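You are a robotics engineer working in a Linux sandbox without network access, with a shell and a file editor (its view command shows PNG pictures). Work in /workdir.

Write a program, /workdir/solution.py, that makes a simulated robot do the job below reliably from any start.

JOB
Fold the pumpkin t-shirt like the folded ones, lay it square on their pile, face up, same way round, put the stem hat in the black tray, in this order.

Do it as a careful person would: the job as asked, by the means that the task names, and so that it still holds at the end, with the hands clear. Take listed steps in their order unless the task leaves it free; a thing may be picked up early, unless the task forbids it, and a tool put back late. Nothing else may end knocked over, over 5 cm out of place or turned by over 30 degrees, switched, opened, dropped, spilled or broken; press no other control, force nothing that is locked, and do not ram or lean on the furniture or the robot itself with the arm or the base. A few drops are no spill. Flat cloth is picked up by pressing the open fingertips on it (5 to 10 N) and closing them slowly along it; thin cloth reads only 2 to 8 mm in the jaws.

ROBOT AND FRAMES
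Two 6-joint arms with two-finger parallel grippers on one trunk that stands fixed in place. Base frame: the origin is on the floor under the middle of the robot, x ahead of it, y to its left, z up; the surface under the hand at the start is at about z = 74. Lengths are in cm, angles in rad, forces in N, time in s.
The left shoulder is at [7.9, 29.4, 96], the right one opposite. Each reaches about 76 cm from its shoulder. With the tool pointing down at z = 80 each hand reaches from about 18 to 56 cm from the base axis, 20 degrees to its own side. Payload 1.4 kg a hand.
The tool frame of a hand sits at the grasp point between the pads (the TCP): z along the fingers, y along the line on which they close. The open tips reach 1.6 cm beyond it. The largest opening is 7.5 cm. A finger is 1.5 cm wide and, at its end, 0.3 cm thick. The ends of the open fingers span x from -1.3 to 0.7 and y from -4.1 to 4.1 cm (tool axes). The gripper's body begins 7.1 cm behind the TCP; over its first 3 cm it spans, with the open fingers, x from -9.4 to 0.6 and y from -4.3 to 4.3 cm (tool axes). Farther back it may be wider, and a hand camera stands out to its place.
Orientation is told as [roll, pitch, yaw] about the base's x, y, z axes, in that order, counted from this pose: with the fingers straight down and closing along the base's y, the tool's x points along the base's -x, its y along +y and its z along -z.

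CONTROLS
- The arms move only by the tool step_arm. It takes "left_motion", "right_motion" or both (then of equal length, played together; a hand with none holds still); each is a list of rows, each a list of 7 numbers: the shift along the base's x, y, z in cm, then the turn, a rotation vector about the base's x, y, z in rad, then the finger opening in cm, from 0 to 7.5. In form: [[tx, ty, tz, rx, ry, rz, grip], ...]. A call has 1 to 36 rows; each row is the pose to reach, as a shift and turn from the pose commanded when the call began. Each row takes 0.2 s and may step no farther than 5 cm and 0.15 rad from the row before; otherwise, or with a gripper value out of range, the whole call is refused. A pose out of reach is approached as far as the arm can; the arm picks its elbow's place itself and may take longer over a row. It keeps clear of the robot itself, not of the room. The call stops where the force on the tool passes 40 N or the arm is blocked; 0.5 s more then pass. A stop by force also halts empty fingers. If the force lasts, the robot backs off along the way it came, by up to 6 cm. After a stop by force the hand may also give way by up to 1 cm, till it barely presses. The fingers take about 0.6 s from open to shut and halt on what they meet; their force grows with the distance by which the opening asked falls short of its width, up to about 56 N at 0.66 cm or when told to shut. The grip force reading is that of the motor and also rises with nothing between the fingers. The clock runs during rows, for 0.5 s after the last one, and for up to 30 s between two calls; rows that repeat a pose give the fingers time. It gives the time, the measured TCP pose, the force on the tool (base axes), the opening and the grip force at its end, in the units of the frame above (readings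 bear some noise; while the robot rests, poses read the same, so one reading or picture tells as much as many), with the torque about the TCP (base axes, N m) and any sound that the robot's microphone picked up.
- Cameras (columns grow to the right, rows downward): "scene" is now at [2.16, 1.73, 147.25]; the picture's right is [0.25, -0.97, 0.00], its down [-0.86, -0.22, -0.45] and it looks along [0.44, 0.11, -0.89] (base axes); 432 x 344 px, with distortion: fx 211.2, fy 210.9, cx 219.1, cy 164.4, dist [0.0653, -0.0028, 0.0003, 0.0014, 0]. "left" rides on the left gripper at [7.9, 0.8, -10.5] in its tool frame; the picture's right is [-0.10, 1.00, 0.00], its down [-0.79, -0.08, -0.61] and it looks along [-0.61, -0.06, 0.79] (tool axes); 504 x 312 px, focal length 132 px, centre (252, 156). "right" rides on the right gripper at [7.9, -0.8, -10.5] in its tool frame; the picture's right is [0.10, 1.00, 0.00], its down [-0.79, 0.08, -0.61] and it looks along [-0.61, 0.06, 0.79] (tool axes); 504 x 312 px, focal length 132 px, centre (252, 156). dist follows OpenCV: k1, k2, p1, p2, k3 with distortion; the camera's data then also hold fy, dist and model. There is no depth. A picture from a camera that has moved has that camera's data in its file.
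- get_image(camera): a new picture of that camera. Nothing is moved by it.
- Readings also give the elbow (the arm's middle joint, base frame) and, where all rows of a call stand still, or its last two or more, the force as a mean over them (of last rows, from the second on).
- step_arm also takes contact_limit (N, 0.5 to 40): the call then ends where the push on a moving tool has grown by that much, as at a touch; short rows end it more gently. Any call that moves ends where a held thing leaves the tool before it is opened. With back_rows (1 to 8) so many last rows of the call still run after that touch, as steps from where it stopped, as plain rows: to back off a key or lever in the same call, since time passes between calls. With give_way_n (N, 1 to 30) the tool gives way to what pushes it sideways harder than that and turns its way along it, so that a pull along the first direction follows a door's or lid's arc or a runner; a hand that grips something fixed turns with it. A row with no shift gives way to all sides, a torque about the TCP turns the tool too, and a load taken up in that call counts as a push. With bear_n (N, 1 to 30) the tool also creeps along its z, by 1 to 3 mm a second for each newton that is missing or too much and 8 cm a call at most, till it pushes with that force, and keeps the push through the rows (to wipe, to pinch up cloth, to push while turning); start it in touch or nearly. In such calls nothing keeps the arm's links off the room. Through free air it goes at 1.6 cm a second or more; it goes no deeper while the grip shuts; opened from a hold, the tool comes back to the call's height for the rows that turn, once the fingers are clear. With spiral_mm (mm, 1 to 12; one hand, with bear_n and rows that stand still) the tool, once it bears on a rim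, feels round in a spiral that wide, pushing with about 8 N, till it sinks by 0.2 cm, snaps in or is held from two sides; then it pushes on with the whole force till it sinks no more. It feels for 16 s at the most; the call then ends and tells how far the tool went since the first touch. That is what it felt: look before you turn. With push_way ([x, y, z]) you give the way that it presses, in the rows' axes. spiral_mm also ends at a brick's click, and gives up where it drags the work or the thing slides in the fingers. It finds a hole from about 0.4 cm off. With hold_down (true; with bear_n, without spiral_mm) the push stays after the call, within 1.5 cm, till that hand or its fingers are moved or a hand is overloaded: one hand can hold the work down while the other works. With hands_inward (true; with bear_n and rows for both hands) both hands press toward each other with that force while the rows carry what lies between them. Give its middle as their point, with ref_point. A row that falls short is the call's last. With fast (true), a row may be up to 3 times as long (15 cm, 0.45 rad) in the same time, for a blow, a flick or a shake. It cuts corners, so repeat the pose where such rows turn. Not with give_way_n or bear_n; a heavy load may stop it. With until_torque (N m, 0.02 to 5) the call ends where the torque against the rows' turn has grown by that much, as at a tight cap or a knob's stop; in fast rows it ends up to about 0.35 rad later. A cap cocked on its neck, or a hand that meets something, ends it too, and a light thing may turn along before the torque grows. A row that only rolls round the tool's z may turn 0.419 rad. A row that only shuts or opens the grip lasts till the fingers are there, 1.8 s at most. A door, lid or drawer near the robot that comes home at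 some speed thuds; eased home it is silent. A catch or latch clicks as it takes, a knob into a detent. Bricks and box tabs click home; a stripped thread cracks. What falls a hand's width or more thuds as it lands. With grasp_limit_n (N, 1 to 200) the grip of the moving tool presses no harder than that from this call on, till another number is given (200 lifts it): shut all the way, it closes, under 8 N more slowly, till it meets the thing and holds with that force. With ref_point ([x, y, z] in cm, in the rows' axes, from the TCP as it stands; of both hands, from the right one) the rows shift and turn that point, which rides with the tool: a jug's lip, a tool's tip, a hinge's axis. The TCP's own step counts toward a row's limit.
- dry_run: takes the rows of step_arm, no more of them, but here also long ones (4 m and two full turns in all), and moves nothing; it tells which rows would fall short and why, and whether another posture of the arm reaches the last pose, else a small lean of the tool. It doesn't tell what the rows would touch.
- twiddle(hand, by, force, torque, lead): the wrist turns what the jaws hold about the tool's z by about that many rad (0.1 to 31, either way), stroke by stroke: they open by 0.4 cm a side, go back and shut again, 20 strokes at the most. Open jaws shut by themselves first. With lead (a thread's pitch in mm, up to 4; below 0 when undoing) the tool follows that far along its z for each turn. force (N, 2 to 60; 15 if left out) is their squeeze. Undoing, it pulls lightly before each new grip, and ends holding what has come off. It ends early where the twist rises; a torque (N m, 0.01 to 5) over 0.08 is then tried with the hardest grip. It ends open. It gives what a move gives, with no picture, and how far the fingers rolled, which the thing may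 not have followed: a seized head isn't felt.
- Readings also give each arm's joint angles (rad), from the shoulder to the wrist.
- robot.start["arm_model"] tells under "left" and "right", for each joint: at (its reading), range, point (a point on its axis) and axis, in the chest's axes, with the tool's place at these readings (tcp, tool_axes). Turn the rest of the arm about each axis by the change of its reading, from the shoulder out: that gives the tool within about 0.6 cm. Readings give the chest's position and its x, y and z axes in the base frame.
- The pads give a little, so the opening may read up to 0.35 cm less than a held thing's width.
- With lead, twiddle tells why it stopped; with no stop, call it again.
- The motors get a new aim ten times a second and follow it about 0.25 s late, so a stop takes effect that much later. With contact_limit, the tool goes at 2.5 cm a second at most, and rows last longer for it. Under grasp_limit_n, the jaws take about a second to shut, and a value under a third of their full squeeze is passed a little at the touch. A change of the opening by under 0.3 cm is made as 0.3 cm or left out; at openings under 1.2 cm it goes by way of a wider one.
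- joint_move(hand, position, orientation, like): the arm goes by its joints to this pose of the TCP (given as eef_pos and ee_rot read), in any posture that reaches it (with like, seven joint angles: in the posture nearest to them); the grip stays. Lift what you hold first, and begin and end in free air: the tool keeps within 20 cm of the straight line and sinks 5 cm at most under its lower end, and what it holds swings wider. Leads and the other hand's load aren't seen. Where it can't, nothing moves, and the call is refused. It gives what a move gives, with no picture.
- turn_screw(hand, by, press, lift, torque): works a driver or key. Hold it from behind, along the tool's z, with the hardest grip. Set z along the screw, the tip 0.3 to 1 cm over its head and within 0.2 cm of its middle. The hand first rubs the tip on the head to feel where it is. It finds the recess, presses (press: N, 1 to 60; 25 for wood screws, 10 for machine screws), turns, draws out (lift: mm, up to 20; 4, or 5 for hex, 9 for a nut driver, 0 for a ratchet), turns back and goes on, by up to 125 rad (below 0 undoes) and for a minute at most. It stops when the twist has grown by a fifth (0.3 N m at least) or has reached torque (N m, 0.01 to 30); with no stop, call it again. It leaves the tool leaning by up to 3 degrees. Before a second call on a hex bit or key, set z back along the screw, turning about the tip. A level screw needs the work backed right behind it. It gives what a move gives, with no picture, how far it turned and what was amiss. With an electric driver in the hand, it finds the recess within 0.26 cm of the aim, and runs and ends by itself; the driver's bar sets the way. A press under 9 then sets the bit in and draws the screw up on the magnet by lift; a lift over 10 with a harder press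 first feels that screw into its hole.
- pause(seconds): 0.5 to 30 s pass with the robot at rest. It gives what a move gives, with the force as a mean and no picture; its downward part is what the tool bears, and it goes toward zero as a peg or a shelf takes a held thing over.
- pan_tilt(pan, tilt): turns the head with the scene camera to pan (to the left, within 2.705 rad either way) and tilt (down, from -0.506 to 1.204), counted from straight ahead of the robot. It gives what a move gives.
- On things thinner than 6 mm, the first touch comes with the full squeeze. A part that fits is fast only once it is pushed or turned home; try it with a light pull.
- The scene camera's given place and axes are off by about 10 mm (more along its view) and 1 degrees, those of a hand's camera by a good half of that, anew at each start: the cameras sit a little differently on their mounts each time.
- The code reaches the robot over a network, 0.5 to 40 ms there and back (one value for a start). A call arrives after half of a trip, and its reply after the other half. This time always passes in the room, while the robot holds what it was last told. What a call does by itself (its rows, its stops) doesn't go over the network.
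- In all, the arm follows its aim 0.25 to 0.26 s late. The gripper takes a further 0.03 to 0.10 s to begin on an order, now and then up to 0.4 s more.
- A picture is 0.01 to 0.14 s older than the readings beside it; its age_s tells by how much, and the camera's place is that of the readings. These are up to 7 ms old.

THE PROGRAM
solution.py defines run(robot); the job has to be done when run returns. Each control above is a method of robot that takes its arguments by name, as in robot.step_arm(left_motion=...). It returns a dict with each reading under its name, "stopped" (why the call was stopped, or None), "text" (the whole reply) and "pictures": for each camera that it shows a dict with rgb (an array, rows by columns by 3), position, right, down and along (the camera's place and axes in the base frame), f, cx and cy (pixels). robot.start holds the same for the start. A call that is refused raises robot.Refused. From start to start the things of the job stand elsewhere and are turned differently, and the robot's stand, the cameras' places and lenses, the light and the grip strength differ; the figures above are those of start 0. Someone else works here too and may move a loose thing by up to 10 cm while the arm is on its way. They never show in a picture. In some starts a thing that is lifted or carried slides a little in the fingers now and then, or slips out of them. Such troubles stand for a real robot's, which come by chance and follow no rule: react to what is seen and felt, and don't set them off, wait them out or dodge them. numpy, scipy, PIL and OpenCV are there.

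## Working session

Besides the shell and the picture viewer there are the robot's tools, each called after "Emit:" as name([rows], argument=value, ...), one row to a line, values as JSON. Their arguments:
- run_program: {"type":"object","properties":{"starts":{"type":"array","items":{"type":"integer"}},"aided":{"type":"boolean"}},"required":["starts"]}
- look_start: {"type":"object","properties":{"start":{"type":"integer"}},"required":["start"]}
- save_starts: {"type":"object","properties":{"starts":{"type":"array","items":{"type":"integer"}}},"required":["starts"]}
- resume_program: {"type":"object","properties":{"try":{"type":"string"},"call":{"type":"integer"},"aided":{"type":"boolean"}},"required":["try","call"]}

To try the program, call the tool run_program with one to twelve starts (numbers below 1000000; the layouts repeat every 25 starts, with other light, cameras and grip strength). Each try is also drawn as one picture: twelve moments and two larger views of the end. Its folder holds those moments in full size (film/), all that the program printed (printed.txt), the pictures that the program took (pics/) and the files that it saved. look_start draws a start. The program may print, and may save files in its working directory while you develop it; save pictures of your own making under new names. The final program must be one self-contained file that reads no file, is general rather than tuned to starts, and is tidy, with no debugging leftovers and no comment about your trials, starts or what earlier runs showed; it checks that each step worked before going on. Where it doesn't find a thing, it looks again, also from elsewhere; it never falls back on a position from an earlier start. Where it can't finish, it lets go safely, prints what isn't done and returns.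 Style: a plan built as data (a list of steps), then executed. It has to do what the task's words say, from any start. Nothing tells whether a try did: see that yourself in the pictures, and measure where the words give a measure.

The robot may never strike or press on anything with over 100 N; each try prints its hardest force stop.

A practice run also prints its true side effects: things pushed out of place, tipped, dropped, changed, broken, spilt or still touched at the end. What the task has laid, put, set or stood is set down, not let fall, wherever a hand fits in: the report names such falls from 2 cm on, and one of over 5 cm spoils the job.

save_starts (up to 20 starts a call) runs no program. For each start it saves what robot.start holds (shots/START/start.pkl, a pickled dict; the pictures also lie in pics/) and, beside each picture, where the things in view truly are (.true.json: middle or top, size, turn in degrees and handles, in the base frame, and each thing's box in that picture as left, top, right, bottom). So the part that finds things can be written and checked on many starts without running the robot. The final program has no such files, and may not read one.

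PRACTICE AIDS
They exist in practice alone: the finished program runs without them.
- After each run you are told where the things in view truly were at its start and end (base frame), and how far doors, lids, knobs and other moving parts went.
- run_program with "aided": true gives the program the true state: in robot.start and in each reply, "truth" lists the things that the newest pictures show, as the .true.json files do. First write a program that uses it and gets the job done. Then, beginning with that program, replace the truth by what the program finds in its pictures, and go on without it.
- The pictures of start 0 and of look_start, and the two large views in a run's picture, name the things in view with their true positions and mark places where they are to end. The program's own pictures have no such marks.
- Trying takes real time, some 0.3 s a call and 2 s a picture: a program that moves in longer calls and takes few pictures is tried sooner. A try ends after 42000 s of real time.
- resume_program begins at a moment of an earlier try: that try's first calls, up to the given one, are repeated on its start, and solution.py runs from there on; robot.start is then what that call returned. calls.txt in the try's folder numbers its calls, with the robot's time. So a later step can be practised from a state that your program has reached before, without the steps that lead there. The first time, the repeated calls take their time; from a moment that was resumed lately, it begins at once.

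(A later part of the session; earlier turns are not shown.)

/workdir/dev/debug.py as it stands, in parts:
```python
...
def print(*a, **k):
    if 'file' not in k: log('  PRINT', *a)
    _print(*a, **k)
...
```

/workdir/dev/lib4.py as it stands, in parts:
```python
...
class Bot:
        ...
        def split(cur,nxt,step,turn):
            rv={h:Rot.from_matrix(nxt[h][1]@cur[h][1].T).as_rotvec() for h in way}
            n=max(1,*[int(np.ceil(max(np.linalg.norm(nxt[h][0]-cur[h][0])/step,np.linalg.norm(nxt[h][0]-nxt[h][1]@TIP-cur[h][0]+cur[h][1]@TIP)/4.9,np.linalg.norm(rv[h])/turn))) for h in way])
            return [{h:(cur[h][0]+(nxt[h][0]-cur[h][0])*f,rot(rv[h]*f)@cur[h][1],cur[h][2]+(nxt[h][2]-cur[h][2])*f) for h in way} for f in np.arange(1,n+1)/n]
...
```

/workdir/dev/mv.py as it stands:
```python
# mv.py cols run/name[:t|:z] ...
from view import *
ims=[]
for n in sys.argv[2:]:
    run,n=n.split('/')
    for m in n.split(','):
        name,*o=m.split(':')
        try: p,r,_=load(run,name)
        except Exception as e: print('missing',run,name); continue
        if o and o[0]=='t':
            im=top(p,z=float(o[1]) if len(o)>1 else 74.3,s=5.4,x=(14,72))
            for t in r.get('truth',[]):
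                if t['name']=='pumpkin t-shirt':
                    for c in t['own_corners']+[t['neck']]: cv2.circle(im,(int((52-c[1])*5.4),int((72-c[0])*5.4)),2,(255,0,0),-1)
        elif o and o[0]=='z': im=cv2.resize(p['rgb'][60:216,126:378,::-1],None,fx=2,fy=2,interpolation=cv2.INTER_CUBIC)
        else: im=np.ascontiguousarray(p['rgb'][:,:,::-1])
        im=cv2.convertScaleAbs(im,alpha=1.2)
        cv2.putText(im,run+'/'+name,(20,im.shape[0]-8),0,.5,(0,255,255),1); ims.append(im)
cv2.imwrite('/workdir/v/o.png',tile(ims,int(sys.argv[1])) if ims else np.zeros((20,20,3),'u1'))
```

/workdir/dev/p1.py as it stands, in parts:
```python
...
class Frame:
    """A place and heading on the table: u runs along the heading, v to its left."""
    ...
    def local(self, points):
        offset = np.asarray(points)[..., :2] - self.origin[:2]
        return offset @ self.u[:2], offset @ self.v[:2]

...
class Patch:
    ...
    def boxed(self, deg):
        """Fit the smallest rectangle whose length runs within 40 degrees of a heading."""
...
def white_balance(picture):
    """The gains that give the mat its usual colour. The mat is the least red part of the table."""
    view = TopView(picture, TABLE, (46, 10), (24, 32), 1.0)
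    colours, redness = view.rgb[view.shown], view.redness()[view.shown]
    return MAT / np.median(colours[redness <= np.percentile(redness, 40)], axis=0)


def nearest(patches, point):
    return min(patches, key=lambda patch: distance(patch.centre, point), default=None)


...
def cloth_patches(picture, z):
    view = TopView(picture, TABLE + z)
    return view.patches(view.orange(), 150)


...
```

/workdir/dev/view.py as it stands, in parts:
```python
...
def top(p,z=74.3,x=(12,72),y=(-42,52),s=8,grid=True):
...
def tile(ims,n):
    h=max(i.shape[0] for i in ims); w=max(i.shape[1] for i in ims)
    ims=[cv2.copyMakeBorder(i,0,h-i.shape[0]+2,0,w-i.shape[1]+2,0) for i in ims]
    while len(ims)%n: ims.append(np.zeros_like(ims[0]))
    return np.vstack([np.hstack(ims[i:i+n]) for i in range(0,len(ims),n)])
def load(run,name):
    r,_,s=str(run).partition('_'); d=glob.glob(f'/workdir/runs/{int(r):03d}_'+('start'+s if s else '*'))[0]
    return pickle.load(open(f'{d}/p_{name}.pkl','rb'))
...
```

View /workdir/v/o.png

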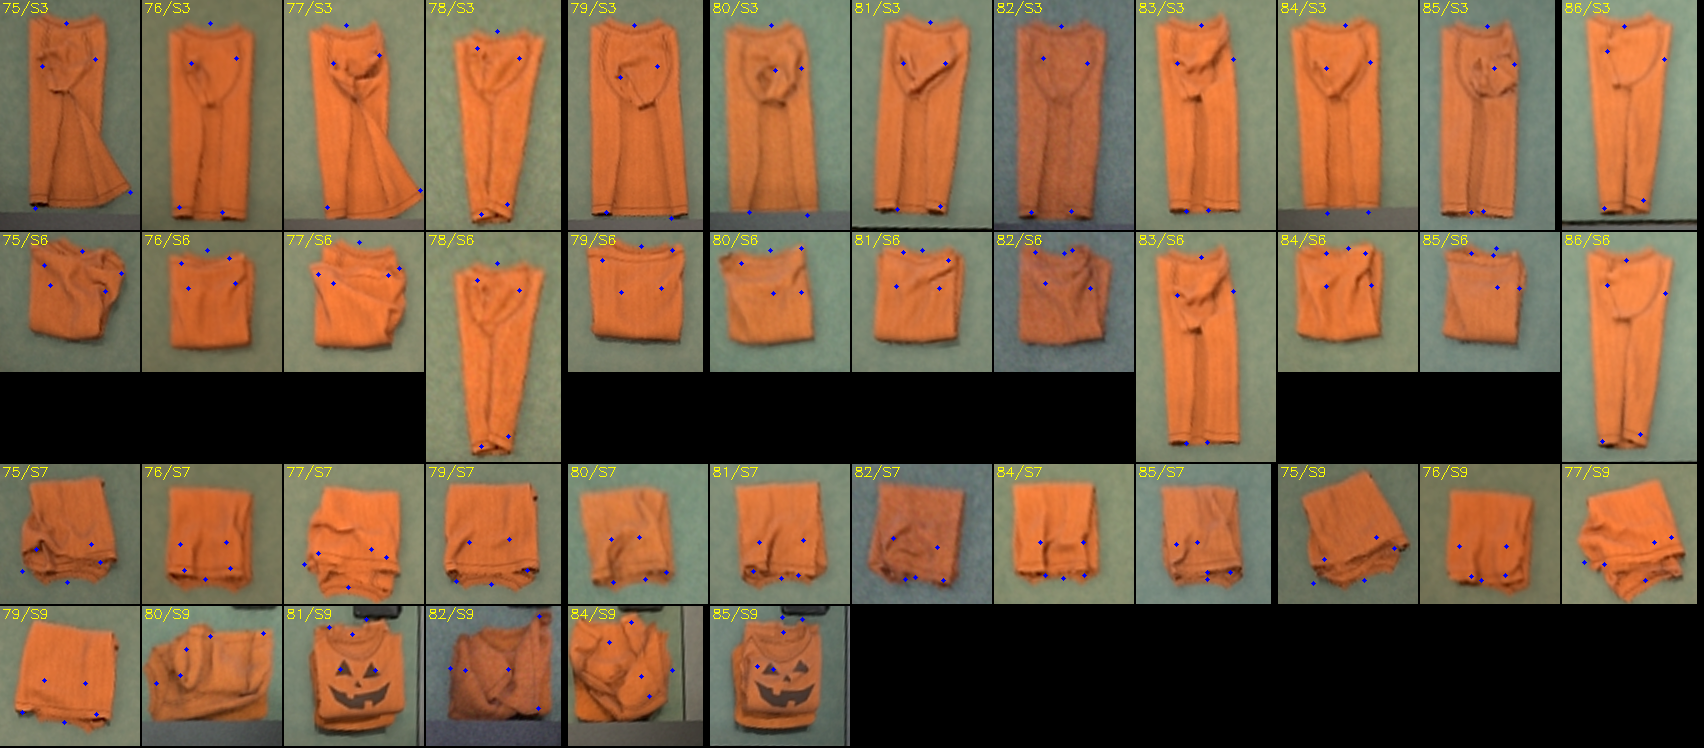

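```bash
cd /workdir/dev; cat > a8.py <<'E'
# hem position on the packet vs its measured length
import sys,glob,re,pickle,numpy as np
exec(open('p1.py').read())
from view import load
for run in sys.argv[1:]:
  for d in sorted(glob.glob(f'/workdir/runs/{int(run):03d}_start*'),key=lambda d:int(d.split('start')[1])):
    s=d.split('start')[1]; out=f'{run}/{s}'
    for n in ('S6','S7'):
        try: p,r,_=load(f'{run}_{s}',n)
        except Exception: continue
        T=[t for t in r['truth'] if t['name']=='pumpkin t-shirt'][0]
        if T['lies_open']>.38: continue
        q={**p,'rgb':(p['rgb']*white_balance(p)).astype('f4')}
        b=nearest(cloth_patches(q,1.3),T['centre']).boxed(0); sg=1 if n=='S6' else -1
        f=Frame(np.array(T['neck']),b.frame.deg+(0 if sg>0 else 180)); u,v=f.local(np.array(T['own_corners'][:2]))
        out+=f' | {n} L {b.length:.1f} W {b.width:.1f} hem-nape u {u.round(1)} v {v.round(1)}'
    print(out)
E
python3 a8.py 20 21 23; grep -l "robot's body" ../runs/021*/log.txt; grep -h -A12 "== 6" ../runs/021*/log.txt | grep come | cut -c1-120; for s in ../runs/021*/log.txt; do echo $s $(sed -n '/== 6/,/== 7/p' $s | grep -c "robot's body"); done
```

```text
20/50 | S6 L 19.5 W 17.2 hem-nape u [-4.  -3.9] v [-3.9  6.3] | S7 L 20.6 W 17.5 hem-nape u [-3.4 -3.7] v [-3.9  6.1]
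20/51 | S6 L 20.2 W 17.3 hem-nape u [-3.1 -5.5] v [-3.8  6.4] | S7 L 21.1 W 17.4 hem-nape u [-2.9 -5. ] v [-4.2  5.9]
20/52 | S6 L 19.6 W 17.6 hem-nape u [-2.9 -1. ] v [-1.1  5.9] | S7 L 20.4 W 17.1 hem-nape u [-2.5 -0.9] v [-1.4  5.3]
20/53 | S6 L 18.6 W 17.0 hem-nape u [-5.4 -2.4] v [-4.9  4.8] | S7 L 19.7 W 17.0 hem-nape u [-5.2 -1.8] v [-5.8  3.5]
20/54 | S6 L 20.3 W 15.1 hem-nape u [-4.7 -7.3] v [-1.6  5.8] | S7 L 21.4 W 15.7 hem-nape u [-4.1 -5.7] v [-3.6  4.7]
20/55 | S6 L 19.3 W 17.2 hem-nape u [-3.  -3.8] v [-3.1  5.5] | S7 L 20.0 W 17.3 hem-nape u [-2.3 -2.9] v [-4.1  4.5]
20/56 | S6 L 19.0 W 18.0 hem-nape u [-1.5 -2.3] v [-2.9  6.7] | S7 L 20.1 W 17.7 hem-nape u [-1.3 -1.9] v [-3.   6.1]
20/57
20/58 | S6 L 18.5 W 15.6 hem-nape u [-1.5 -3.6] v [1.6 6.6] | S7 L 19.8 W 15.3 hem-nape u [-1.1 -3. ] v [1.4 6.8]
20/59 | S6 L 19.7 W 15.6 hem-nape u [-4.3 -3.5] v [-4.5  3.8] | S7 L 20.6 W 15.9 hem-nape u [-4.2 -2.4] v [-6.   1.5]
20/60 | S6 L 20.1 W 14.6 hem-nape u [-5.1 -7.1] v [0.4 4.7] | S7 L 21.9 W 14.7 hem-nape u [-5.2 -6.5] v [-0.   3.8]
20/61 | S6 L 18.6 W 15.8 hem-nape u [-1.2 -2.8] v [0.1 5.7] | S7 L 19.6 W 15.8 hem-nape u [-1.1 -2.4] v [-0.   5.3]
21/75 | S6 L 18.7 W 17.8 hem-nape u [-3.4 -3.6] v [-8.4  7.2] | S7 L 19.8 W 17.7 hem-nape u [-2.3 -3.9] v [-9.   6.6]
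21/76 | S6 L 18.5 W 16.4 hem-nape u [-1.7 -2.6] v [-4.3  5.2] | S7 L 19.6 W 16.8 hem-nape u [-1.3 -2.6] v [-4.4  4.8]
21/77 | S6 L 20.1 W 17.7 hem-nape u [-5.2 -6.5] v [-8.   8.3] | S7 L 21.2 W 17.7 hem-nape u [-3.8 -6.9] v [-9.1  6.9]
21/78
21/79 | S6 L 19.0 W 18.5 hem-nape u [-0.7 -2.7] v [-6.3  7.7] | S7 L 20.1 W 18.2 hem-nape u [-0.5 -2.8] v [-7.   7.2]
21/80 | S6 L 18.3 W 17.0 hem-nape u [-0.1 -2.2] v [-6.2  5.9] | S7 L 19.1 W 17.0 hem-nape u [ 0.1 -0.9] v [-6.4  4.2]
21/81 | S6 L 18.7 W 17.0 hem-nape u [-1.7 -0.6] v [-5.4  3.7] | S7 L 19.6 W 17.0 hem-nape u [-1.9 -0.4] v [-5.6  3.4]
21/82 | S6 L 19.0 W 17.7 hem-nape u [0.5 0.1] v [-1.7  5.6] | S7 L 19.2 W 17.5 hem-nape u [ 0.9 -0.4] v [-2.   5.5]
21/83
21/84 | S6 L 18.6 W 16.9 hem-nape u [-0.9 -0.9] v [-3.4  4.4] | S7 L 19.3 W 16.8 hem-nape u [-0.7 -0.5] v [-3.7  4.2]
21/85 | S6 L 18.3 W 15.4 hem-nape u [-1.3 -1.4] v [0.5 4.9] | S7 L 19.3 W 15.6 hem-nape u [-1.3 -1.5] v [0.1 4.7]
21/86
23/82 | S6 L 19.5 W 17.6 hem-nape u [-2.3 -3.2] v [-1.7  5.6] | S7 L 20.6 W 17.4 hem-nape u [-2.5 -2.5] v [-1.4  5.6]
../runs/021_start81/log.txt
../runs/021_start86/log.txt
61 [80] come l[24. 21.4 82.8][15 -28 -95] F[1 1 0] o5.53/0 r[24.3 6.6 82.7][-15 -28 99] F[-2 -1 1] o5.51/0 
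61 [78] come l[25.1 30.2 82.5][0 -29 -90] F[1 2 1] o5.5/0 r[24.5 19. 82.9][0 -29 88] F[-1 -3 -1] o5.5/0 
67 [86] come l[23.8 17.4 82.8][15 -28 -90] F[1 0 0] o5.59/0 r[25.7 2.5 82.7][-15 -28 104] F[0 0 -1] o5.34/0 
56 [74] come l[26.1 21.5 82.7][0 -29 -84] F[-1 0 0] o5.6/0 r[27.1 10.6 82.9][0 -29 95] F[-2 -1 0] o5.55/0 
61 [83] come l[24.2 11.9 82.8][15 -29 -93] F[1 0 1] o5.52/0 r[25.4 -2.4 82.8][-15 -29 101] F[-1 -1 0] o5.5/0 
61 [80] come l[24.3 22.8 82.9][0 -29 -86] F[1 1 0] o5.61/0 r[25. 9.2 82.7][1 -29 93] F[-2 -2 0] o5.35/0 
70 [92] come l[25.1 28.6 82.6][15 -28 -103] F[1 0 0] o5.47/0 r[23.7 16.9 82.9][-15 -29 91] F[0 -3 0] o5.54/0 
61 [80] come l[24.7 28.8 82.8][0 -28 -91] F[1 0 0] o5.51/0 r[24.1 17.4 83. ][0 -30 88] F[-2 -4 0] o5.53/0 
56 [72] come l[23.9 18.2 82.9][15 -28 -92] F[1 0 1] o5.47/0 r[24.7 6.7 82.6][-14 -28 101] F[-1 -2 1] o5.47/0 
61 [76] come l[25.1 32. 82.7][0 -29 -90] F[1 0 -1] o5.53/0 r[24.5 20.3 83.1][0 -30 88] F[-1 -1 0] o5.51/0 
56 [70] come l[27. 19.6 82.7][15 -28 -100] F[0 0 0] o5.6/0 r[26.4 8.1 82.8][-15 -28 94] F[0 -1 0] o5.6/0 
61 [84] come l[23.3 20. 82.6][0 -29 -85] F[2 0 0] o5.6/0 r[24.1 8.5 82.7][0 -29 94] F[-1 -1 0] o5.57/0 
../runs/021_start75/log.txt 0
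../runs/021_start76/log.txt 0
../runs/021_start77/log.txt 0
../runs/021_start78/log.txt 0
../runs/021_start79/log.txt 0
../runs/021_start80/log.txt 0
../runs/021_start81/log.txt 3
../runs/021_start82/log.txt 0
../runs/021_start83/log.txt 0
../runs/021_start84/log.txt 0
../runs/021_start85/log.txt 0
../runs/021_start86/log.txt 2
```

```bash
cd /workdir/dev; python3 mv.py 3 23_82/9l1:z,9r1:z,9l5:z,9r5:z,9l8:z,9r8:z,9l11,9r11,S9:t
```

```text
(no output)
```

View /workdir/v/o.png

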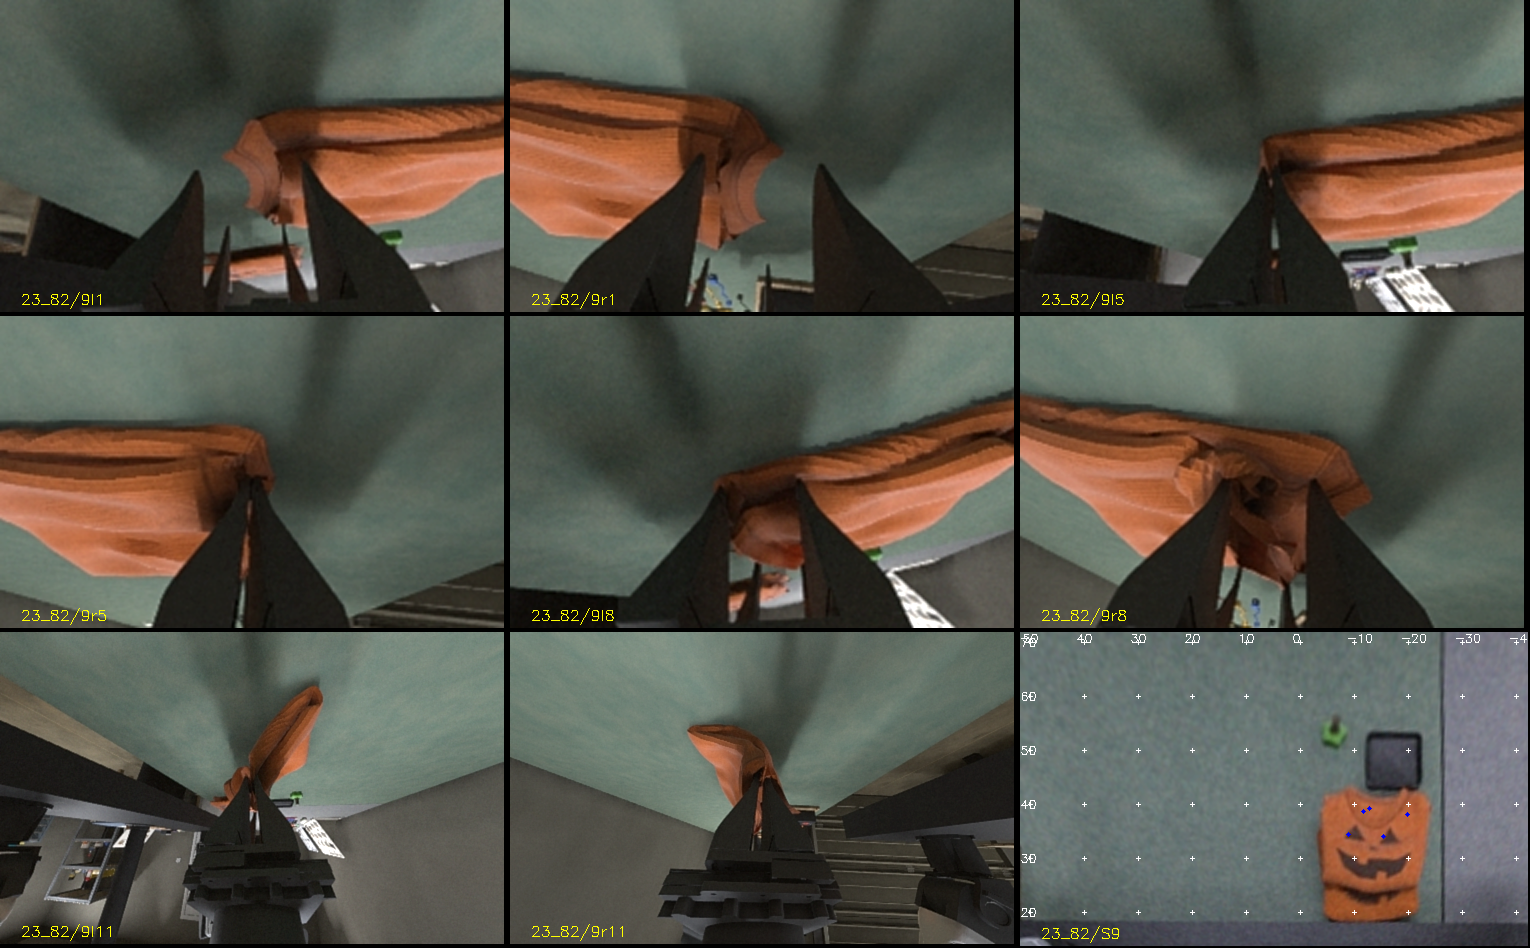

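```bash
cd /workdir/dev; sed -n '/== 6/,/== 7/p' ../runs/021_start86/log.txt | grep -v " pic " | cut -c1-170 | head -24; sed -n '/== 2/,/== 4/p' ../runs/021_start75/log.txt | cut -c1-190; cat a1.py
```

```text
== 6 fold the hem up to the collar (call 59) bias [0.  2.7]
61 [84] come l[23.3 20. 82.6][0 -29 -85] F[2 0 0] o5.6/0 r[24.1 8.5 82.7][0 -29 94] F[-1 -1 0] o5.57/0 
  > match [-0.5 -5.1] q1.00 at [22.45 14.85]
  > match [-1.6  0.2] q0.94 at [22.24  8.98]
64 [86] settle l[23.1 17.4 78.3][1 -30 -86] F[0 0 1] o5.6/0 r[22.9 6.7 78.4][0 -29 94] F[0 0 1] o5.57/0 
  > match [-0.6 -0.2] q0.99 at [21.85 14.65]
  > match [-0.4  0.6] q0.97 at [21.84  9.58]
67 [86] settle l[22.3 17.7 77. ][0 -30 -86] F[0 1 2] o3.81/0 r[22.5 6.8 76.3][0 -29 95] F[0 0 1] o3.75/0 
  !! left hand out of reach, approached as far as the arm can: row 2 (row 2: the arm would meet the robot's body; short by 0.8 cm and 0.0 rad)
68 [89] press l[22.3 17.7 74.8][0 -30 -85] F[-2 2 13] o3.78/0 r[22.6 6.9 75.2][0 -29 95] F[-1 -3 6] o3.75/0 
  > match [ 0.2 -0.7] q0.99 at [22.05 13.95]
  > match [-0.1 -0.4] q0.99 at [21.74  9.18]
71 [90] nudge l[22.8 17.2 76.8][0 -30 -86] F[0 1 1] o3.81/0 r[22.1 6.1 76.8][0 -29 95] F[0 0 1] o3.75/0 
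72 [92] press l[22.7 17.3 74.8][0 -30 -86] F[-3 2 14] o3.78/0 r[22.1 6.1 75.2][0 -29 95] F[-1 -2 6] o3.75/0 
  > match [-0.1  0.8] q0.97 at [21.95 14.75]
  > match [0.  0.4] q0.99 at [21.74  9.58]
75 [93] nudge l[22.8 17.6 76.8][1 -29 -86] F[1 1 1] o3.81/0 r[21.9 6.1 76.7][0 -29 95] F[-1 0 0] o3.75/0 
76 [95] press l[22.7 17.6 74.8][0 -29 -86] F[-4 4 15] o3.78/0 r[22. 6.5 75.2][0 -29 95] F[-1 -2 6] o3.75/0 
  > match [ 0.1 -0.5] q0.99 at [22.05 14.25]
  > match [-0.1  0.2] q0.99 at [21.64  9.78]
79 [97] pinch_up l[23.7 17.7 74.8][-2 -30 -84] F[-3 0 6] o0.0/40 r[23.4 6.7 75.1][1 -30 94] F[-2 -4 8] o0.0/38 
80 [98] nudge l[24.3 17.8 76.6][-1 -29 -85] F[0 -1 -1] o0.0/40 r[23.6 5.9 75.9][2 -28 94] F[-1 0 0] o0.0/38 
81 [100] pinch_up l[24.4 17.8 76.6][-1 -29 -85] F[0 0 -1] o5.52/0 r[23.7 5.9 75.9][2 -28 94] F[0 1 -1] o5.46/0 
82 [101] settle l[24. 17.9 78.3][0 -29 -85] F[0 0 0] o5.52/0 r[22.9 6.6 78.4][0 -29 94] F[0 0 0] o5.46/0 
== 2 fold the left side in (call 7) bias [0. 0.]
8 [11] rise l[31.5 27.3 85.6][-1 1 0] F[2 0 0] o5.51/0 r[31.4 9.2 85.1][0 0 0] F[-2 -2 0] o5.51/0 
9 [15] park l[24.1 49.7 97.4][0 -16 45] F[0 -1 -1] o3.92/0 r[24. -44.8 97. ][-3 -15 -29] F[0 0 -2] o3.91/0 
10 pic 2s0 [[19.2, 3.4, 74.2], [19.2, 33.6, 74.3], [49.8, 41.5, 74.3], [49.8, -4.5, 74.3]] [57.7, 18.5, 74.2] 74.8
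11 [18] come l[53.5 18.1 81.4][-2 -6 -1] F[-4 1 -2] o1.46/0 
12 [19] settle l[53.7 17.8 78. ][-2 -6 -1] F[2 -1 1] o1.46/0 
13 pic 2l0 [[19.2, 3.4, 74.2], [19.2, 33.6, 74.3], [49.8, 41.5, 74.3], [49.8, -4.5, 74.3]] [57.7, 18.5, 74.2] 74.8
  > match [-1.7 -1.1] q1.00 at [57.22 16.75]
  > match [0.1 0.1] q1.00 at [57.32 16.85]
14 [20] rise l[52.8 17.9 80.6][-1 -5 -1] F[-2 1 0] o1.46/0 
15 [22] come l[48.5 39. 81.6][0 1 -1] F[-3 0 0] o5.47/0 
16 pic 2l1 [[19.2, 3.4, 74.2], [19.2, 33.6, 74.3], [49.8, 41.5, 74.3], [49.8, -4.5, 74.3]] [57.7, 18.5, 74.2] 74.8
  > match [0.  2.2] q0.97 at [48.85 41.72]
17 [22] settle l[49.2 41.2 78.8][0 -1 -1] F[0 0 1] o5.47/0 
18 pic 2l2 [[19.2, 3.4, 74.2], [19.2, 33.6, 74.3], [49.8, 41.5, 74.3], [49.8, -4.5, 74.3]] [57.7, 18.5, 74.2] 74.8
  > match [-0.4  0.6] q0.99 at [48.45 42.32]
19 [24] settle l[48.7 41.9 76. ][0 -1 -1] F[0 0 0] o3.67/0 
20 [26] press l[48.7 41.9 74.1][0 -1 -1] F[0 0 3] o3.67/0 
21 pic 2l3 [[19.2, 3.4, 74.2], [19.2, 33.6, 74.3], [49.8, 41.5, 74.1], [49.8, -4.5, 74.3]] [57.7, 18.5, 74.2] 74.8
  > match [-0.2  0. ] q0.98 at [48.25 42.32]
22 [28] pinch_up l[48.7 41. 74.1][1 -1 -1] F[3 1 6] o0.2/56 
23 [29] nudge l[48.1 39.8 74.7][1 1 -1] F[2 -1 0] o0.2/56 
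24 [33] swing l[50.1 16.3 77.8][-2 -3 -1] F[-1 0 1] o0.2/56 
25 pic 2l4 [[19.9, 4.0, 74.2], [20.6, 24.6, 74.8], [51.0, 17.1, 77.9], [50.4, -3.3, 74.2]] [57.8, 19.9, 74.2] 78.5
26 [35] release l[49.4 14.7 82.3][-1 -2 -1] F[-1 1 -1] o2.47/0 
27 pic 2l5 [[19.9, 4.0, 74.2], [20.6, 24.6, 74.7], [50.9, 13.7, 75.2], [50.4, -3.3, 74.2]] [57.9, 19.9, 74.2] 76.7
28 [36] rise l[49.6 14.7 85.5][-1 -3 -1] F[-3 1 -1] o2.47/0 
29 [39] park l[24. 49.9 97.5][0 -16 45] F[-1 -1 -2] o4.01/0 
30 pic 2s1 [[19.9, 4.0, 74.2], [20.6, 24.6, 74.7], [50.9, 13.7, 75.2], [50.4, -3.3, 74.2]] [57.9, 19.9, 74.2] 76.7
  > after: True shirt [20.86 18.59] -0.3 out [38.09  8.89] [ 29.03 -22.41]
== 3 fold the right side in (call 30) bias [-1.6 -1. ]
31 pic 3s0 [[19.9, 4.0, 74.2], [20.6, 24.6, 74.7], [50.9, 13.7, 75.2], [50.4, -3.3, 74.2]] [57.9, 19.9, 74.2] 76.7
32 [42] come l[52.5 17.4 81.4][-2 -5 0] F[-4 0 -1] o1.51/0 
33 [43] settle l[52.4 17.3 77.5][-1 -3 -1] F[0 -1 0] o1.51/0 
34 pic 3l0 [[19.9, 4.0, 74.2], [20.6, 24.6, 74.7], [50.9, 13.7, 75.2], [50.4, -3.3, 74.2]] [57.9, 19.9, 74.2] 76.7
  > match [0.1 0.1] q0.98 at [57.86 17.44]
  > match [0. 0.] q1.00 at [57.86 17.44]
35 [43] rise l[51.9 17.6 80.9][-1 -3 0] F[-3 0 -1] o1.51/0 
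36 [45] come l[48.9 -4.6 82.8][-1 -22 -13] F[0 -1 1] o5.45/0 
37 pic 3l1 [[19.9, 4.0, 74.2], [20.6, 24.6, 74.7], [50.9, 13.7, 75.2], [50.4, -3.3, 74.2]] [57.9, 19.9, 74.2] 76.7
  > match [ 0.1 -0.2] q0.97 at [48.9 -5.2]
38 [46] settle l[49.1 -5.2 77.5][-1 -23 -13] F[0 -1 2] o5.45/0 
39 pic 3l2 [[19.9, 4.0, 74.2], [20.6, 24.6, 74.7], [50.9, 13.7, 75.2], [50.4, -3.3, 74.2]] [57.9, 19.9, 74.2] 76.7
  > match [-0.6  0.1] q0.99 at [48.3 -5.1]
40 [47] settle l[47.9 -4.1 75. ][0 -21 -13] F[0 -1 2] o3.85/0 
41 [49] press l[47.8 -4.1 74.9][0 -21 -13] F[-1 1 4] o3.85/0 
42 pic 3l3 [[19.9, 4.0, 74.2], [20.6, 24.6, 74.7], [50.7, 13.4, 75.2], [50.2, -3.5, 74.1]] [57.8, 19.6, 74.2] 76.7
  > match [-0.4  0.1] q0.99 at [47.9 -5. ]
43 [52] pinch_up l[48.8 -3.4 75. ][-1 -23 -13] F[2 -2 5] o0.23/56 
44 [52] nudge l[48.3 -1.8 76.2][0 -21 -13] F[1 -2 -2] o0.23/56 
45 [56] swing l[50.2 18. 77.3][0 0 -1] F[3 0 -1] o0.23/56 
46 pic 3l4 [[24.4, 4.9, 74.2], [21.4, 23.9, 74.6], [51.1, 11.9, 74.9], [51.1, 18.5, 77.4]] [58.2, 17.8, 74.2] 79.1
47 [58] release l[50.1 20.1 83.1][0 0 0] F[0 0 -1] o2.54/0 
48 pic 3l5 [[24.5, 4.9, 74.2], [21.4, 23.9, 74.6], [51.1, 11.9, 74.9], [49.7, 22.5, 76.5]] [58.2, 17.8, 74.2] 77.4
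49 [59] rise l[50.5 20. 86.8][0 -1 0] F[-4 1 0] o2.54/0 
50 [61] park l[24. 50. 98.3][-1 -16 45] F[0 0 -1] o4.03/0 
51 pic 3s1 [[24.5, 4.9, 74.2], [21.4, 23.9, 74.6], [51.1, 11.9, 74.9], [49.7, 22.5, 76.5]] [58.2, 17.8, 74.2] 77.4
  > after: True shirt [21.47 16.04] 2.3 out [1.89 9.14] [  4.34 -10.98]
== 4 pull the hem clear of the robot (call 51) bias [-1.5 -0.9]
# a1.py run starts : side folds
import sys,re,glob
exec(open('p1.py').read())
from view import load
np.set_printoptions(precision=1,suppress=True,linewidth=200)
run=int(sys.argv[1])
def sh(r): return [t for t in r['truth'] if t['name']=='pumpkin t-shirt'][0]
for d in sorted(glob.glob(f'/workdir/runs/{run:03d}_*')):
    s=d.split('start')[1]; L=open(d+'/log.txt').read()
    try: t0=sh(load(f'{run}_{s}','S0')[1]); p,r,_=load(f'{run}_{s}','S3')
    except Exception as e: continue
    t=sh(r); hem=np.mean(t0['own_corners'][:2],0); S0=Frame(hem,heading(np.array(t0['neck'])-hem))
    patch=nearest(cloth_patches(p,.5),t['centre']); F,share=fit_outline(p,patch,shirt_outline((1,-1)),S0)
    u,v=F.local(patch.points); w=[np.ptp(v[abs(u-k)<1]) for k in (4,20,34)]
    T=Frame(np.array(t['neck'])-38.5*F.u,F.deg); c=np.array(T.local(t['own_corners'])).T
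    out=f"{s} w{np.array(w)} hem v{c[:2,1]} tipL{c[2]} tipR{c[3]} top{t['top_z']}"
    for k in (2,3):
        sec=L.split(f'== {k} ')[1].split('== ')[0]
        P=re.findall(r'pinch_up (.)\[(.*?)\]\[(.*?)\].* o(\S+)/',sec); W=re.findall(r'swing .\[(.*?)\]',sec)
        a=np.array(P[-1][1].split(),float); b=np.array(W[-1].split(),float); S=S0
        if k==3:
            t2=sh(load(f'{run}_{s}','S2')[1]); tipv=S0.local(t2['own_corners'][3])[1]
        else: tipv=23
        out+=f" |{P[-1][0]} o{P[-1][3]} in{abs(tipv)-abs(S0.local(a)[1]):.1f} d{np.array([(b-a)@S.u,abs((b-a)@S.v),(b-a)[2]])} n{sec.count('press')}"
    print(out)
```

```bash
cd /workdir/runs; grep -H "STOP" 02[01]*/log.txt | sed -E 's/\[[^]]*\]//g' | cut -c1-190; grep -h "PRINT" 02[01]*/log.txt | cut -c1-110 | sort | uniq -c; ls 021_start81; cat 021_start81/*.txt | grep -i -E "slip|slid|moved" | head
```

```text
020_start51/log.txt:119  pinch_up l F o0.0/41 r F o0.28/53 STOP stopped in row 7 (left hand): the force on the tool passed its limit at 52 N (the readings are from 
020_start51/log.txt:135  pinch_up l F o0.44/1 r F o0.68/6 STOP stopped in row 6 (left hand): the force on the tool passed its limit at 51 N (the readings are from 
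020_start52/log.txt:147  pinch_up l F o0.78/0 r F o0.59/8 STOP stopped in row 6 (left hand): the force on the tool passed its limit at 46 N (the readings are from 
020_start52/log.txt:173  pinch_up l F o0.89/0 r F o0.7/7 STOP stopped in row 6 (left hand): the force on the tool passed its limit at 48 N (the readings are from 
020_start53/log.txt:126  pinch_up l F o0.2/20 r F o0.51/10 STOP stopped in row 7 (left hand): the force on the tool passed its limit at 51 N (the readings are from 
020_start53/log.txt:152  pinch_up l F o0.79/0 r F o0.68/6 STOP stopped in row 6 (right hand): the force on the tool passed its limit at 40 N (the readings are from
020_start55/log.txt:115  over_edges l F o5.61/0 r F o5.35/0 STOP stopped in row 2 (left hand): the force on the tool passed its limit at 40 N (the readings are from 
020_start58/log.txt:123  over_edges l F o5.32/0 r F o5.51/0 STOP stopped in row 2 (left hand): the force on the tool passed its limit at 41 N (the readings are from 
020_start58/log.txt:137  pinch_up l F o1.92/0 r F o1.92/0 STOP stopped in row 4 (left hand): the force on the tool passed its limit at 40 N (the readings are from 
020_start59/log.txt:119  pinch_up l F o0.43/2 r F o0.78/2 STOP stopped in row 6 (left hand): the force on the tool passed its limit at 52 N (the readings are from 
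020_start60/log.txt:173  over_edges l F o5.5/0 r F o5.58/0 STOP stopped in row 2 (left hand): the force on the tool passed its limit at 40 N (the readings are from 
020_start60/log.txt:207  pinch_up l F o0.54/0 r F o0.66/7 STOP stopped in row 7 (left hand): the force on the tool passed its limit at 43 N (the readings are from 
020_start61/log.txt:140  pinch_up l F o0.55/0 r F o0.57/11 STOP stopped in row 6 (left hand): the force on the tool passed its limit at 51 N (the readings are from 
020_start61/log.txt:166  pinch_up l F o0.87/0 r F o0.69/14 STOP stopped in row 6 (left hand): the force on the tool passed its limit at 55 N (the readings are from 
021_start75/log.txt:157  pinch_up l F o0.92/0 r F o0.97/0 STOP stopped in row 11 (left hand): the force on the tool passed its limit at 44 N (the readings are from
021_start76/log.txt:119  pinch_up l F o1.44/0 r F o1.28/0 STOP stopped in row 6 (left hand): the force on the tool passed its limit at 40 N (the readings are from 
021_start79/log.txt:183  pinch_up l F o1.43/0 STOP stopped in row 10 (left hand): the force on the tool passed its limit at 40 N (the readings are from
021_start80/log.txt:157  settle l F o5.47/0 r F o5.52/0 STOP stopped in row 1 (left hand): the arm was blocked (hand on the other arm); the commanded pose is now
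021_start81/log.txt:145  pinch_up l F o1.25/2 r F o1.32/1 STOP stopped in row 8 (left hand): the force on the tool passed its limit at 41 N (the readings are from 
021_start82/log.txt:181  pinch_up l F o1.39/0 r F o2.07/0 STOP stopped in row 8 (right hand): the force on the tool passed its limit at 40 N (the readings are from
021_start83/log.txt:63  press l F o3.76/0 r F o3.78/0 STOP stopped in row 7 (left hand): the force on the tool passed its limit at 40 N (the readings are from 
021_start83/log.txt:74  press l F o3.76/0 r F o3.78/0 STOP stopped in row 7 (left hand): the force on the tool passed its limit at 40 N (the readings are from 
021_start84/log.txt:183  pinch_up l F o0.0/37 r F o0.0/0 STOP stopped in row 11 (right hand): the force on the tool passed its limit at 40 N (the readings are fro
021_start85/log.txt:115  pinch_up l F o2.39/0 r F o2.45/1 STOP stopped in row 5 (left hand): the force on the tool passed its limit at 40 N (the readings are from 
      1   PRINT Not done: find the shirt and the pile; check the hand cameras; fold the left side in; fold the right s
      3   PRINT Not done: fold the hem up to the collar; turn the folded shirt round; measure the pile; lay the shirt 
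     13   PRINT Not done: lay the shirt on the pile; put the hat in the tray
      1   PRINT Not done: put the hat in the tray
      2   PRINT Trouble in 'find the shirt and the pile': the shirt is not to be seen
      2   PRINT Trouble in 'fold the hem up to the collar': stopped in row 7 (left hand): the force on the tool passed
      5   PRINT Trouble in 'fold the hem up to the collar': the fingers do not get hold of the cloth
      1   PRINT Trouble in 'fold the right side in': the cloth slipped out of the fingers
      1   PRINT Trouble in 'lay the shirt on the pile': stopped in row 1 (left hand): the arm was blocked (hand on the
      1   PRINT Trouble in 'lay the shirt on the pile': stopped in row 10 (left hand): the force on the tool passed it
      1   PRINT Trouble in 'lay the shirt on the pile': stopped in row 11 (left hand): the force on the tool passed it
      1   PRINT Trouble in 'lay the shirt on the pile': stopped in row 11 (right hand): the force on the tool passed i
      3   PRINT Trouble in 'lay the shirt on the pile': stopped in row 2 (left hand): the force on the tool passed its
      1   PRINT Trouble in 'lay the shirt on the pile': stopped in row 4 (left hand): the force on the tool passed its
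      1   PRINT Trouble in 'lay the shirt on the pile': stopped in row 5 (left hand): the force on the tool passed its
      7   PRINT Trouble in 'lay the shirt on the pile': stopped in row 6 (left hand): the force on the tool passed its
      1   PRINT Trouble in 'lay the shirt on the pile': stopped in row 6 (right hand): the force on the tool passed it
      3   PRINT Trouble in 'lay the shirt on the pile': stopped in row 7 (left hand): the force on the tool passed its
      1   PRINT Trouble in 'lay the shirt on the pile': stopped in row 8 (left hand): the force on the tool passed its
      1   PRINT Trouble in 'lay the shirt on the pile': stopped in row 8 (right hand): the force on the tool passed it
      5   PRINT Trouble in 'lay the shirt on the pile': the fingers do not get hold of the cloth
      2   PRINT Trouble in 'put the hat in the tray': the fingers missed the hat
      4   PRINT Trouble in 'put the hat in the tray': the tray is not to be seen
calls.txt
film
film.png
log.txt
p_0s0.pkl
p_0s1.pkl
p_10r0.pkl
p_10r1.pkl
p_10r2.pkl
p_10r3.pkl
p_10s0.pkl
p_10s1.pkl
p_10s2.pkl
p_10s3.pkl
p_1l0.pkl
p_1r0.pkl
p_2l0.pkl
p_2l1.pkl
p_2l2.pkl
p_2l3.pkl
p_2l4.pkl
p_2l5.pkl
p_2l6.pkl
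p_2s0.pkl
p_2s1.pkl
p_3l0.pkl
p_3l1.pkl
p_3l2.pkl
p_3l3.pkl
p_3l4.pkl
p_3l5.pkl
p_3l6.pkl
p_3l7.pkl
p_3s0.pkl
p_3s1.pkl
p_4s0.pkl
p_6l0.pkl
p_6l1.pkl
p_6l2.pkl
p_6l3.pkl
p_6l4.pkl
p_6l5.pkl
p_6l6.pkl
p_6l7.pkl
p_6r0.pkl
p_6r1.pkl
p_6r2.pkl
p_6r3.pkl
p_6r4.pkl
p_6r5.pkl
p_6r6.pkl
p_6r7.pkl
p_6r8.pkl
p_6s0.pkl
p_6s1.pkl
p_7s0.pkl
p_8l0.pkl
p_8l1.pkl
p_8r0.pkl
p_8r1.pkl
p_8s0.pkl
p_9l0.pkl
p_9l1.pkl
p_9l10.pkl
p_9l11.pkl
p_9l12.pkl
p_9l13.pkl
p_9l2.pkl
p_9l3.pkl
p_9l4.pkl
p_9l5.pkl
p_9l6.pkl
p_9l7.pkl
p_9l8.pkl
p_9l9.pkl
p_9r0.pkl
p_9r1.pkl
p_9r2.pkl
p_9r3.pkl
p_9r4.pkl
p_9r5.pkl
p_9r6.pkl
p_9r7.pkl
p_9s0.pkl
p_9s1.pkl
p_9s2.pkl
p_S0.pkl
p_S10.pkl
p_S2.pkl
p_S3.pkl
p_S4.pkl
p_S6.pkl
p_S7.pkl
p_S8.pkl
p_S9.pkl
pics
printed.txt
solution.py
state0.pkl
state1.pkl
state10.pkl
state2.pkl
state3.pkl
state4.pkl
state5.pkl
state6.pkl
state7.pkl
state8.pkl
state9.pkl
```

```bash
cd /workdir/dev; cat > a9.py <<'E'
import sys,numpy as np
from view import load
np.set_printoptions(precision=1,suppress=True,linewidth=200)
for spec in sys.argv[1:]:
    r,n=spec.split('/'); p,r_,_=load(r,n)
    for t in r_['truth']:
        if 'shirt' in t['name'] or 'pile' in t['name']: print(spec,{k:v for k,v in t.items() if k not in('box',)})
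E
python3 a9.py 23_82/S7 23_82/S9 21_81/S9 21_85/S9 20_50/S7
```

```text
23_82/S7 {'name': 'pumpkin t-shirt', 'centre': [43.1, 21.2, 75.1], 'corners': [[34.2, 30.5, 74.3], [33.3, 13.2, 75.0], [51.5, 12.4, 74.8], [52.2, 28.6, 75.4]], 'top_z': 77.3, 'own_corners': [[35.3, 23.1, 75.3], [35.3, 16.1, 75.9], [40.4, 26.7, 74.6], [38.8, 17.8, 75.4]], 'lies_open': 0.28, 'neck': [32.8, 21.7, 74.2]}
23_82/S7 {'name': 'folded pumpkin t-shirt', 'centre': [28.2, -11.6, 77.0], 'size': [18.0, 19.9, 2.0], 'yaw': -87.0, 'tilt': 0, 'foot_top_z': [76.0, 78.1]}
23_82/S7 {'name': 'folded pumpkin t-shirt', 'centre': [28.9, -12.2, 75.0], 'size': [18.0, 19.9, 2.0], 'yaw': -89.0, 'tilt': 0, 'foot_top_z': [73.7, 76.2]}
23_82/S9 {'name': 'pumpkin t-shirt', 'centre': [31.1, -11.8, 79.6], 'corners': [[24.7, -3.1, 79.5], [23.8, -19.1, 80.2], [37.9, -22.5, 77.6], [39.0, -3.6, 79.7]], 'top_z': 82.3, 'own_corners': [[38.7, -11.6, 78.5], [38.2, -19.8, 78.7], [34.5, -8.9, 79.5], [34.1, -15.4, 78.8]], 'lies_open': 0.25, 'neck': [39.3, -12.7, 78.3]}
23_82/S9 {'name': 'folded pumpkin t-shirt', 'centre': [28.2, -11.6, 77.0], 'size': [18.0, 19.9, 2.0], 'yaw': -87.0, 'tilt': 0, 'foot_top_z': [76.0, 78.1]}
23_82/S9 {'name': 'folded pumpkin t-shirt', 'centre': [28.9, -12.2, 75.0], 'size': [18.0, 19.9, 2.0], 'yaw': -89.0, 'tilt': 0, 'foot_top_z': [73.7, 76.2]}
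21_81/S9 {'name': 'pumpkin t-shirt', 'centre': [33.5, -16.4, 79.3], 'corners': [[43.3, -8.0, 78.0], [25.4, -8.6, 80.3], [26.7, -25.3, 79.1], [44.9, -22.1, 76.9]], 'top_z': 81.6, 'own_corners': [[42.8, -11.0, 78.6], [44.2, -18.5, 79.0], [34.4, -13.2, 80.1], [34.1, -20.3, 78.8]], 'lies_open': 0.27, 'neck': [41.4, -15.7, 79.0]}
21_81/S9 {'name': 'folded pumpkin t-shirt', 'centre': [33.1, -16.1, 77.0], 'size': [18.0, 19.9, 2.0], 'yaw': -88.0, 'tilt': 0, 'foot_top_z': [76.0, 78.1]}
21_81/S9 {'name': 'folded pumpkin t-shirt', 'centre': [33.8, -16.7, 75.0], 'size': [18.0, 19.9, 2.0], 'yaw': -90.0, 'tilt': 0, 'foot_top_z': [73.7, 76.2]}
21_85/S9 {'name': 'pumpkin t-shirt', 'centre': [32.9, -19.7, 79.7], 'corners': [[44.4, -13.6, 77.8], [25.7, -12.6, 79.5], [26.1, -27.5, 78.2], [42.7, -27.8, 78.9]], 'top_z': 82.9, 'own_corners': [[43.8, -19.5, 78.9], [43.2, -23.5, 79.1], [33.9, -14.4, 80.0], [33.2, -17.7, 79.1]], 'lies_open': 0.24, 'neck': [40.6, -19.6, 79.3]}
21_85/S9 {'name': 'folded pumpkin t-shirt', 'centre': [32.7, -19.5, 77.0], 'size': [18.0, 19.9, 2.0], 'yaw': -89.0, 'tilt': 0, 'foot_top_z': [76.0, 78.1]}
21_85/S9 {'name': 'folded pumpkin t-shirt', 'centre': [33.4, -20.2, 75.0], 'size': [18.0, 19.9, 2.0], 'yaw': -92.0, 'tilt': 0, 'foot_top_z': [73.7, 76.2]}
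20_50/S7 {'name': 'pumpkin t-shirt', 'centre': [43.2, 16.2, 75.1], 'corners': [[33.5, 24.9, 74.7], [32.4, 8.7, 74.8], [50.8, 6.2, 75.7], [52.2, 24.1, 74.4]], 'top_z': 77.8, 'own_corners': [[36.2, 20.9, 75.9], [35.2, 10.9, 76.0], [41.0, 20.9, 74.6], [38.1, 16.3, 74.9]], 'lies_open': 0.31, 'neck': [32.3, 17.4, 74.2]}
20_50/S7 {'name': 'folded pumpkin t-shirt', 'centre': [28.5, -16.6, 77.0], 'size': [18.0, 19.9, 2.0], 'yaw': -89.0, 'tilt': 0, 'foot_top_z': [76.0, 78.1]}
20_50/S7 {'name': 'folded pumpkin t-shirt', 'centre': [29.2, -17.2, 75.0], 'size': [18.0, 19.9, 2.0], 'yaw': -91.0, 'tilt': 0, 'foot_top_z': [73.7, 76.2]}
```

```bash
cd /workdir/dev; ls ../runs/023_start82/film; cat > fin.py <<'E'
# fin.py cols run/starts [name]: laid shirt from the scene camera, drawn at its own height, with the pile's true outline
from view import *
ims=[]; name=sys.argv[3] if len(sys.argv)>3 else 'S9'
for spec in sys.argv[2].split('+'):
  run,starts=spec.split('/')
  if '-' in starts: a,b=starts.split('-'); starts=','.join(map(str,range(int(a),int(b)+1)))
  for s in starts.split(','):
    try: p,r,_=load(f'{run}_{s}',name)
    except Exception: continue
    P=[t for t in r['truth'] if t['name'].startswith('folded')][0]; T=[t for t in r['truth'] if t['name']=='pumpkin t-shirt'][0]; c=P['centre']; k=float(os.environ.get('K',9))
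    x=(int(c[0]-15),int(c[0]+15)); y=(int(c[1]-14),int(c[1]+14)); im=cv2.convertScaleAbs(top(p,z=79.8,s=k,x=x,y=y,grid=False),alpha=1.2)
    a=np.radians(P['yaw']+90); u=np.array([np.cos(a),np.sin(a)]); v=np.array([-u[1],u[0]]); px=lambda q:(int((y[1]-q[1])*k),int((x[1]-q[0])*k))
    cv2.polylines(im,[np.array([px(c[:2]+i*9.95*u+j*9*v) for i,j in((1,1),(1,-1),(-1,-1),(-1,1))])],True,(255,255,255),1)
    for q in T['corners']: cv2.circle(im,px(q),3,(0,255,0),-1)
    for q in T['own_corners']+[T['neck']]: cv2.circle(im,px(q),2,(255,0,0),-1)
    cv2.putText(im,f"{s} top{T['top_z']} o{T['lies_open']}",(2,12),0,.45,(0,255,255),1); ims.append(im)
cv2.imwrite('/workdir/v/o.png',tile(ims,int(sys.argv[1])))
E
python3 fin.py 3 23/82+21/81,85; python3 - <<'E'
import cv2,glob
a=cv2.imread('/workdir/v/o.png'); f=sorted(glob.glob('/workdir/runs/023_start82/film/*')); print(f[-3:]); 
b=[cv2.imread(x) for x in f[-2:]]; print([x.shape for x in b])
import numpy as np
b=np.hstack([cv2.resize(x,(640,int(640*x.shape[0]/x.shape[1]))) for x in b]); w=max(a.shape[1],b.shape[1])
cv2.imwrite('/workdir/v/o.png',np.vstack([cv2.copyMakeBorder(x,0,0,0,w-x.shape[1],0) for x in (a,b)]))
E
```

```text
00_0s.png
01_15s.png
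02_41s.png
03_57s.png
04_75s.png
05_80s.png
06_102s.png
07_120s.png
08_143s.png
09_164s.png
10_194s.png
11_219s.png
['/workdir/runs/023_start82/film/09_164s.png', '/workdir/runs/023_start82/film/10_194s.png', '/workdir/runs/023_start82/film/11_219s.png']
[(400, 640, 3), (400, 640, 3)]
```

View /workdir/v/o.png

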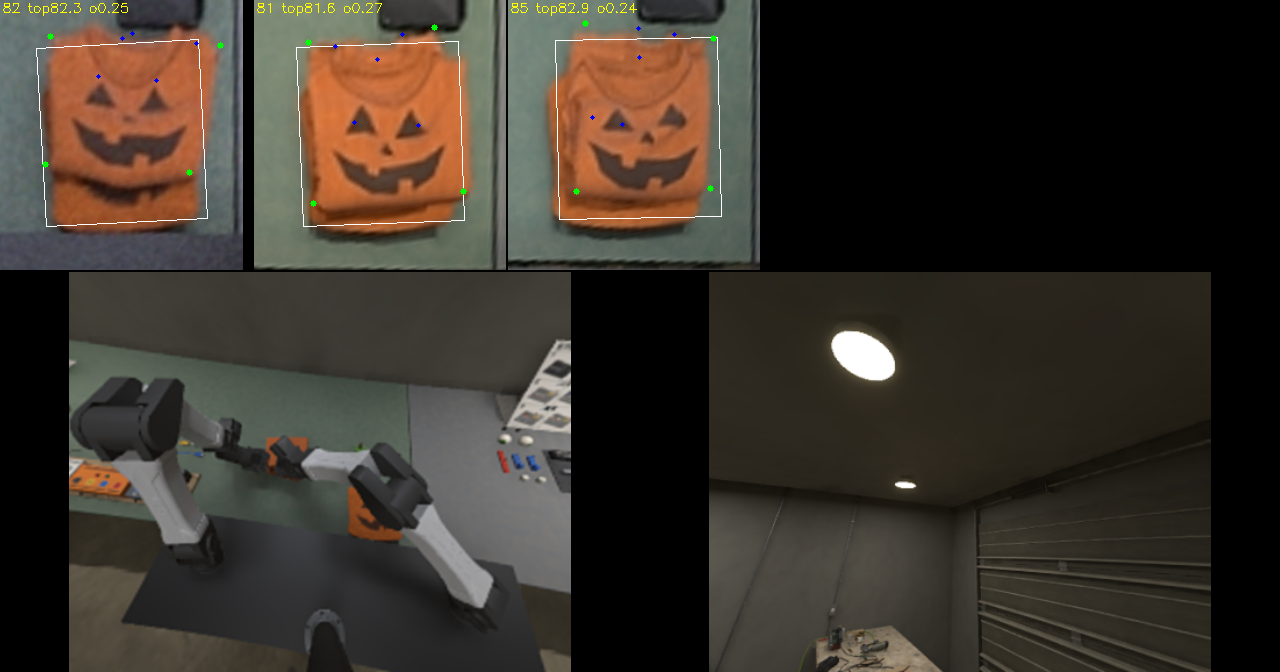

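```bash
cd /workdir/dev; python3 fin.py 3 23/82+21/81 S7; cp ../v/o.png /tmp/a.png; python3 mv.py 3 23_82/9l12,9r12,9l13,9l14,9l13:z,9l14:z;  python3 - <<'E'
import cv2,numpy as np
a=cv2.imread('/tmp/a.png'); b=cv2.imread('/workdir/v/o.png'); w=b.shape[1]
cv2.imwrite('/workdir/v/o.png',np.vstack([cv2.copyMakeBorder(x,0,0,0,w-x.shape[1],0) for x in (a,b)]))
E
```

```text
(no output)
```

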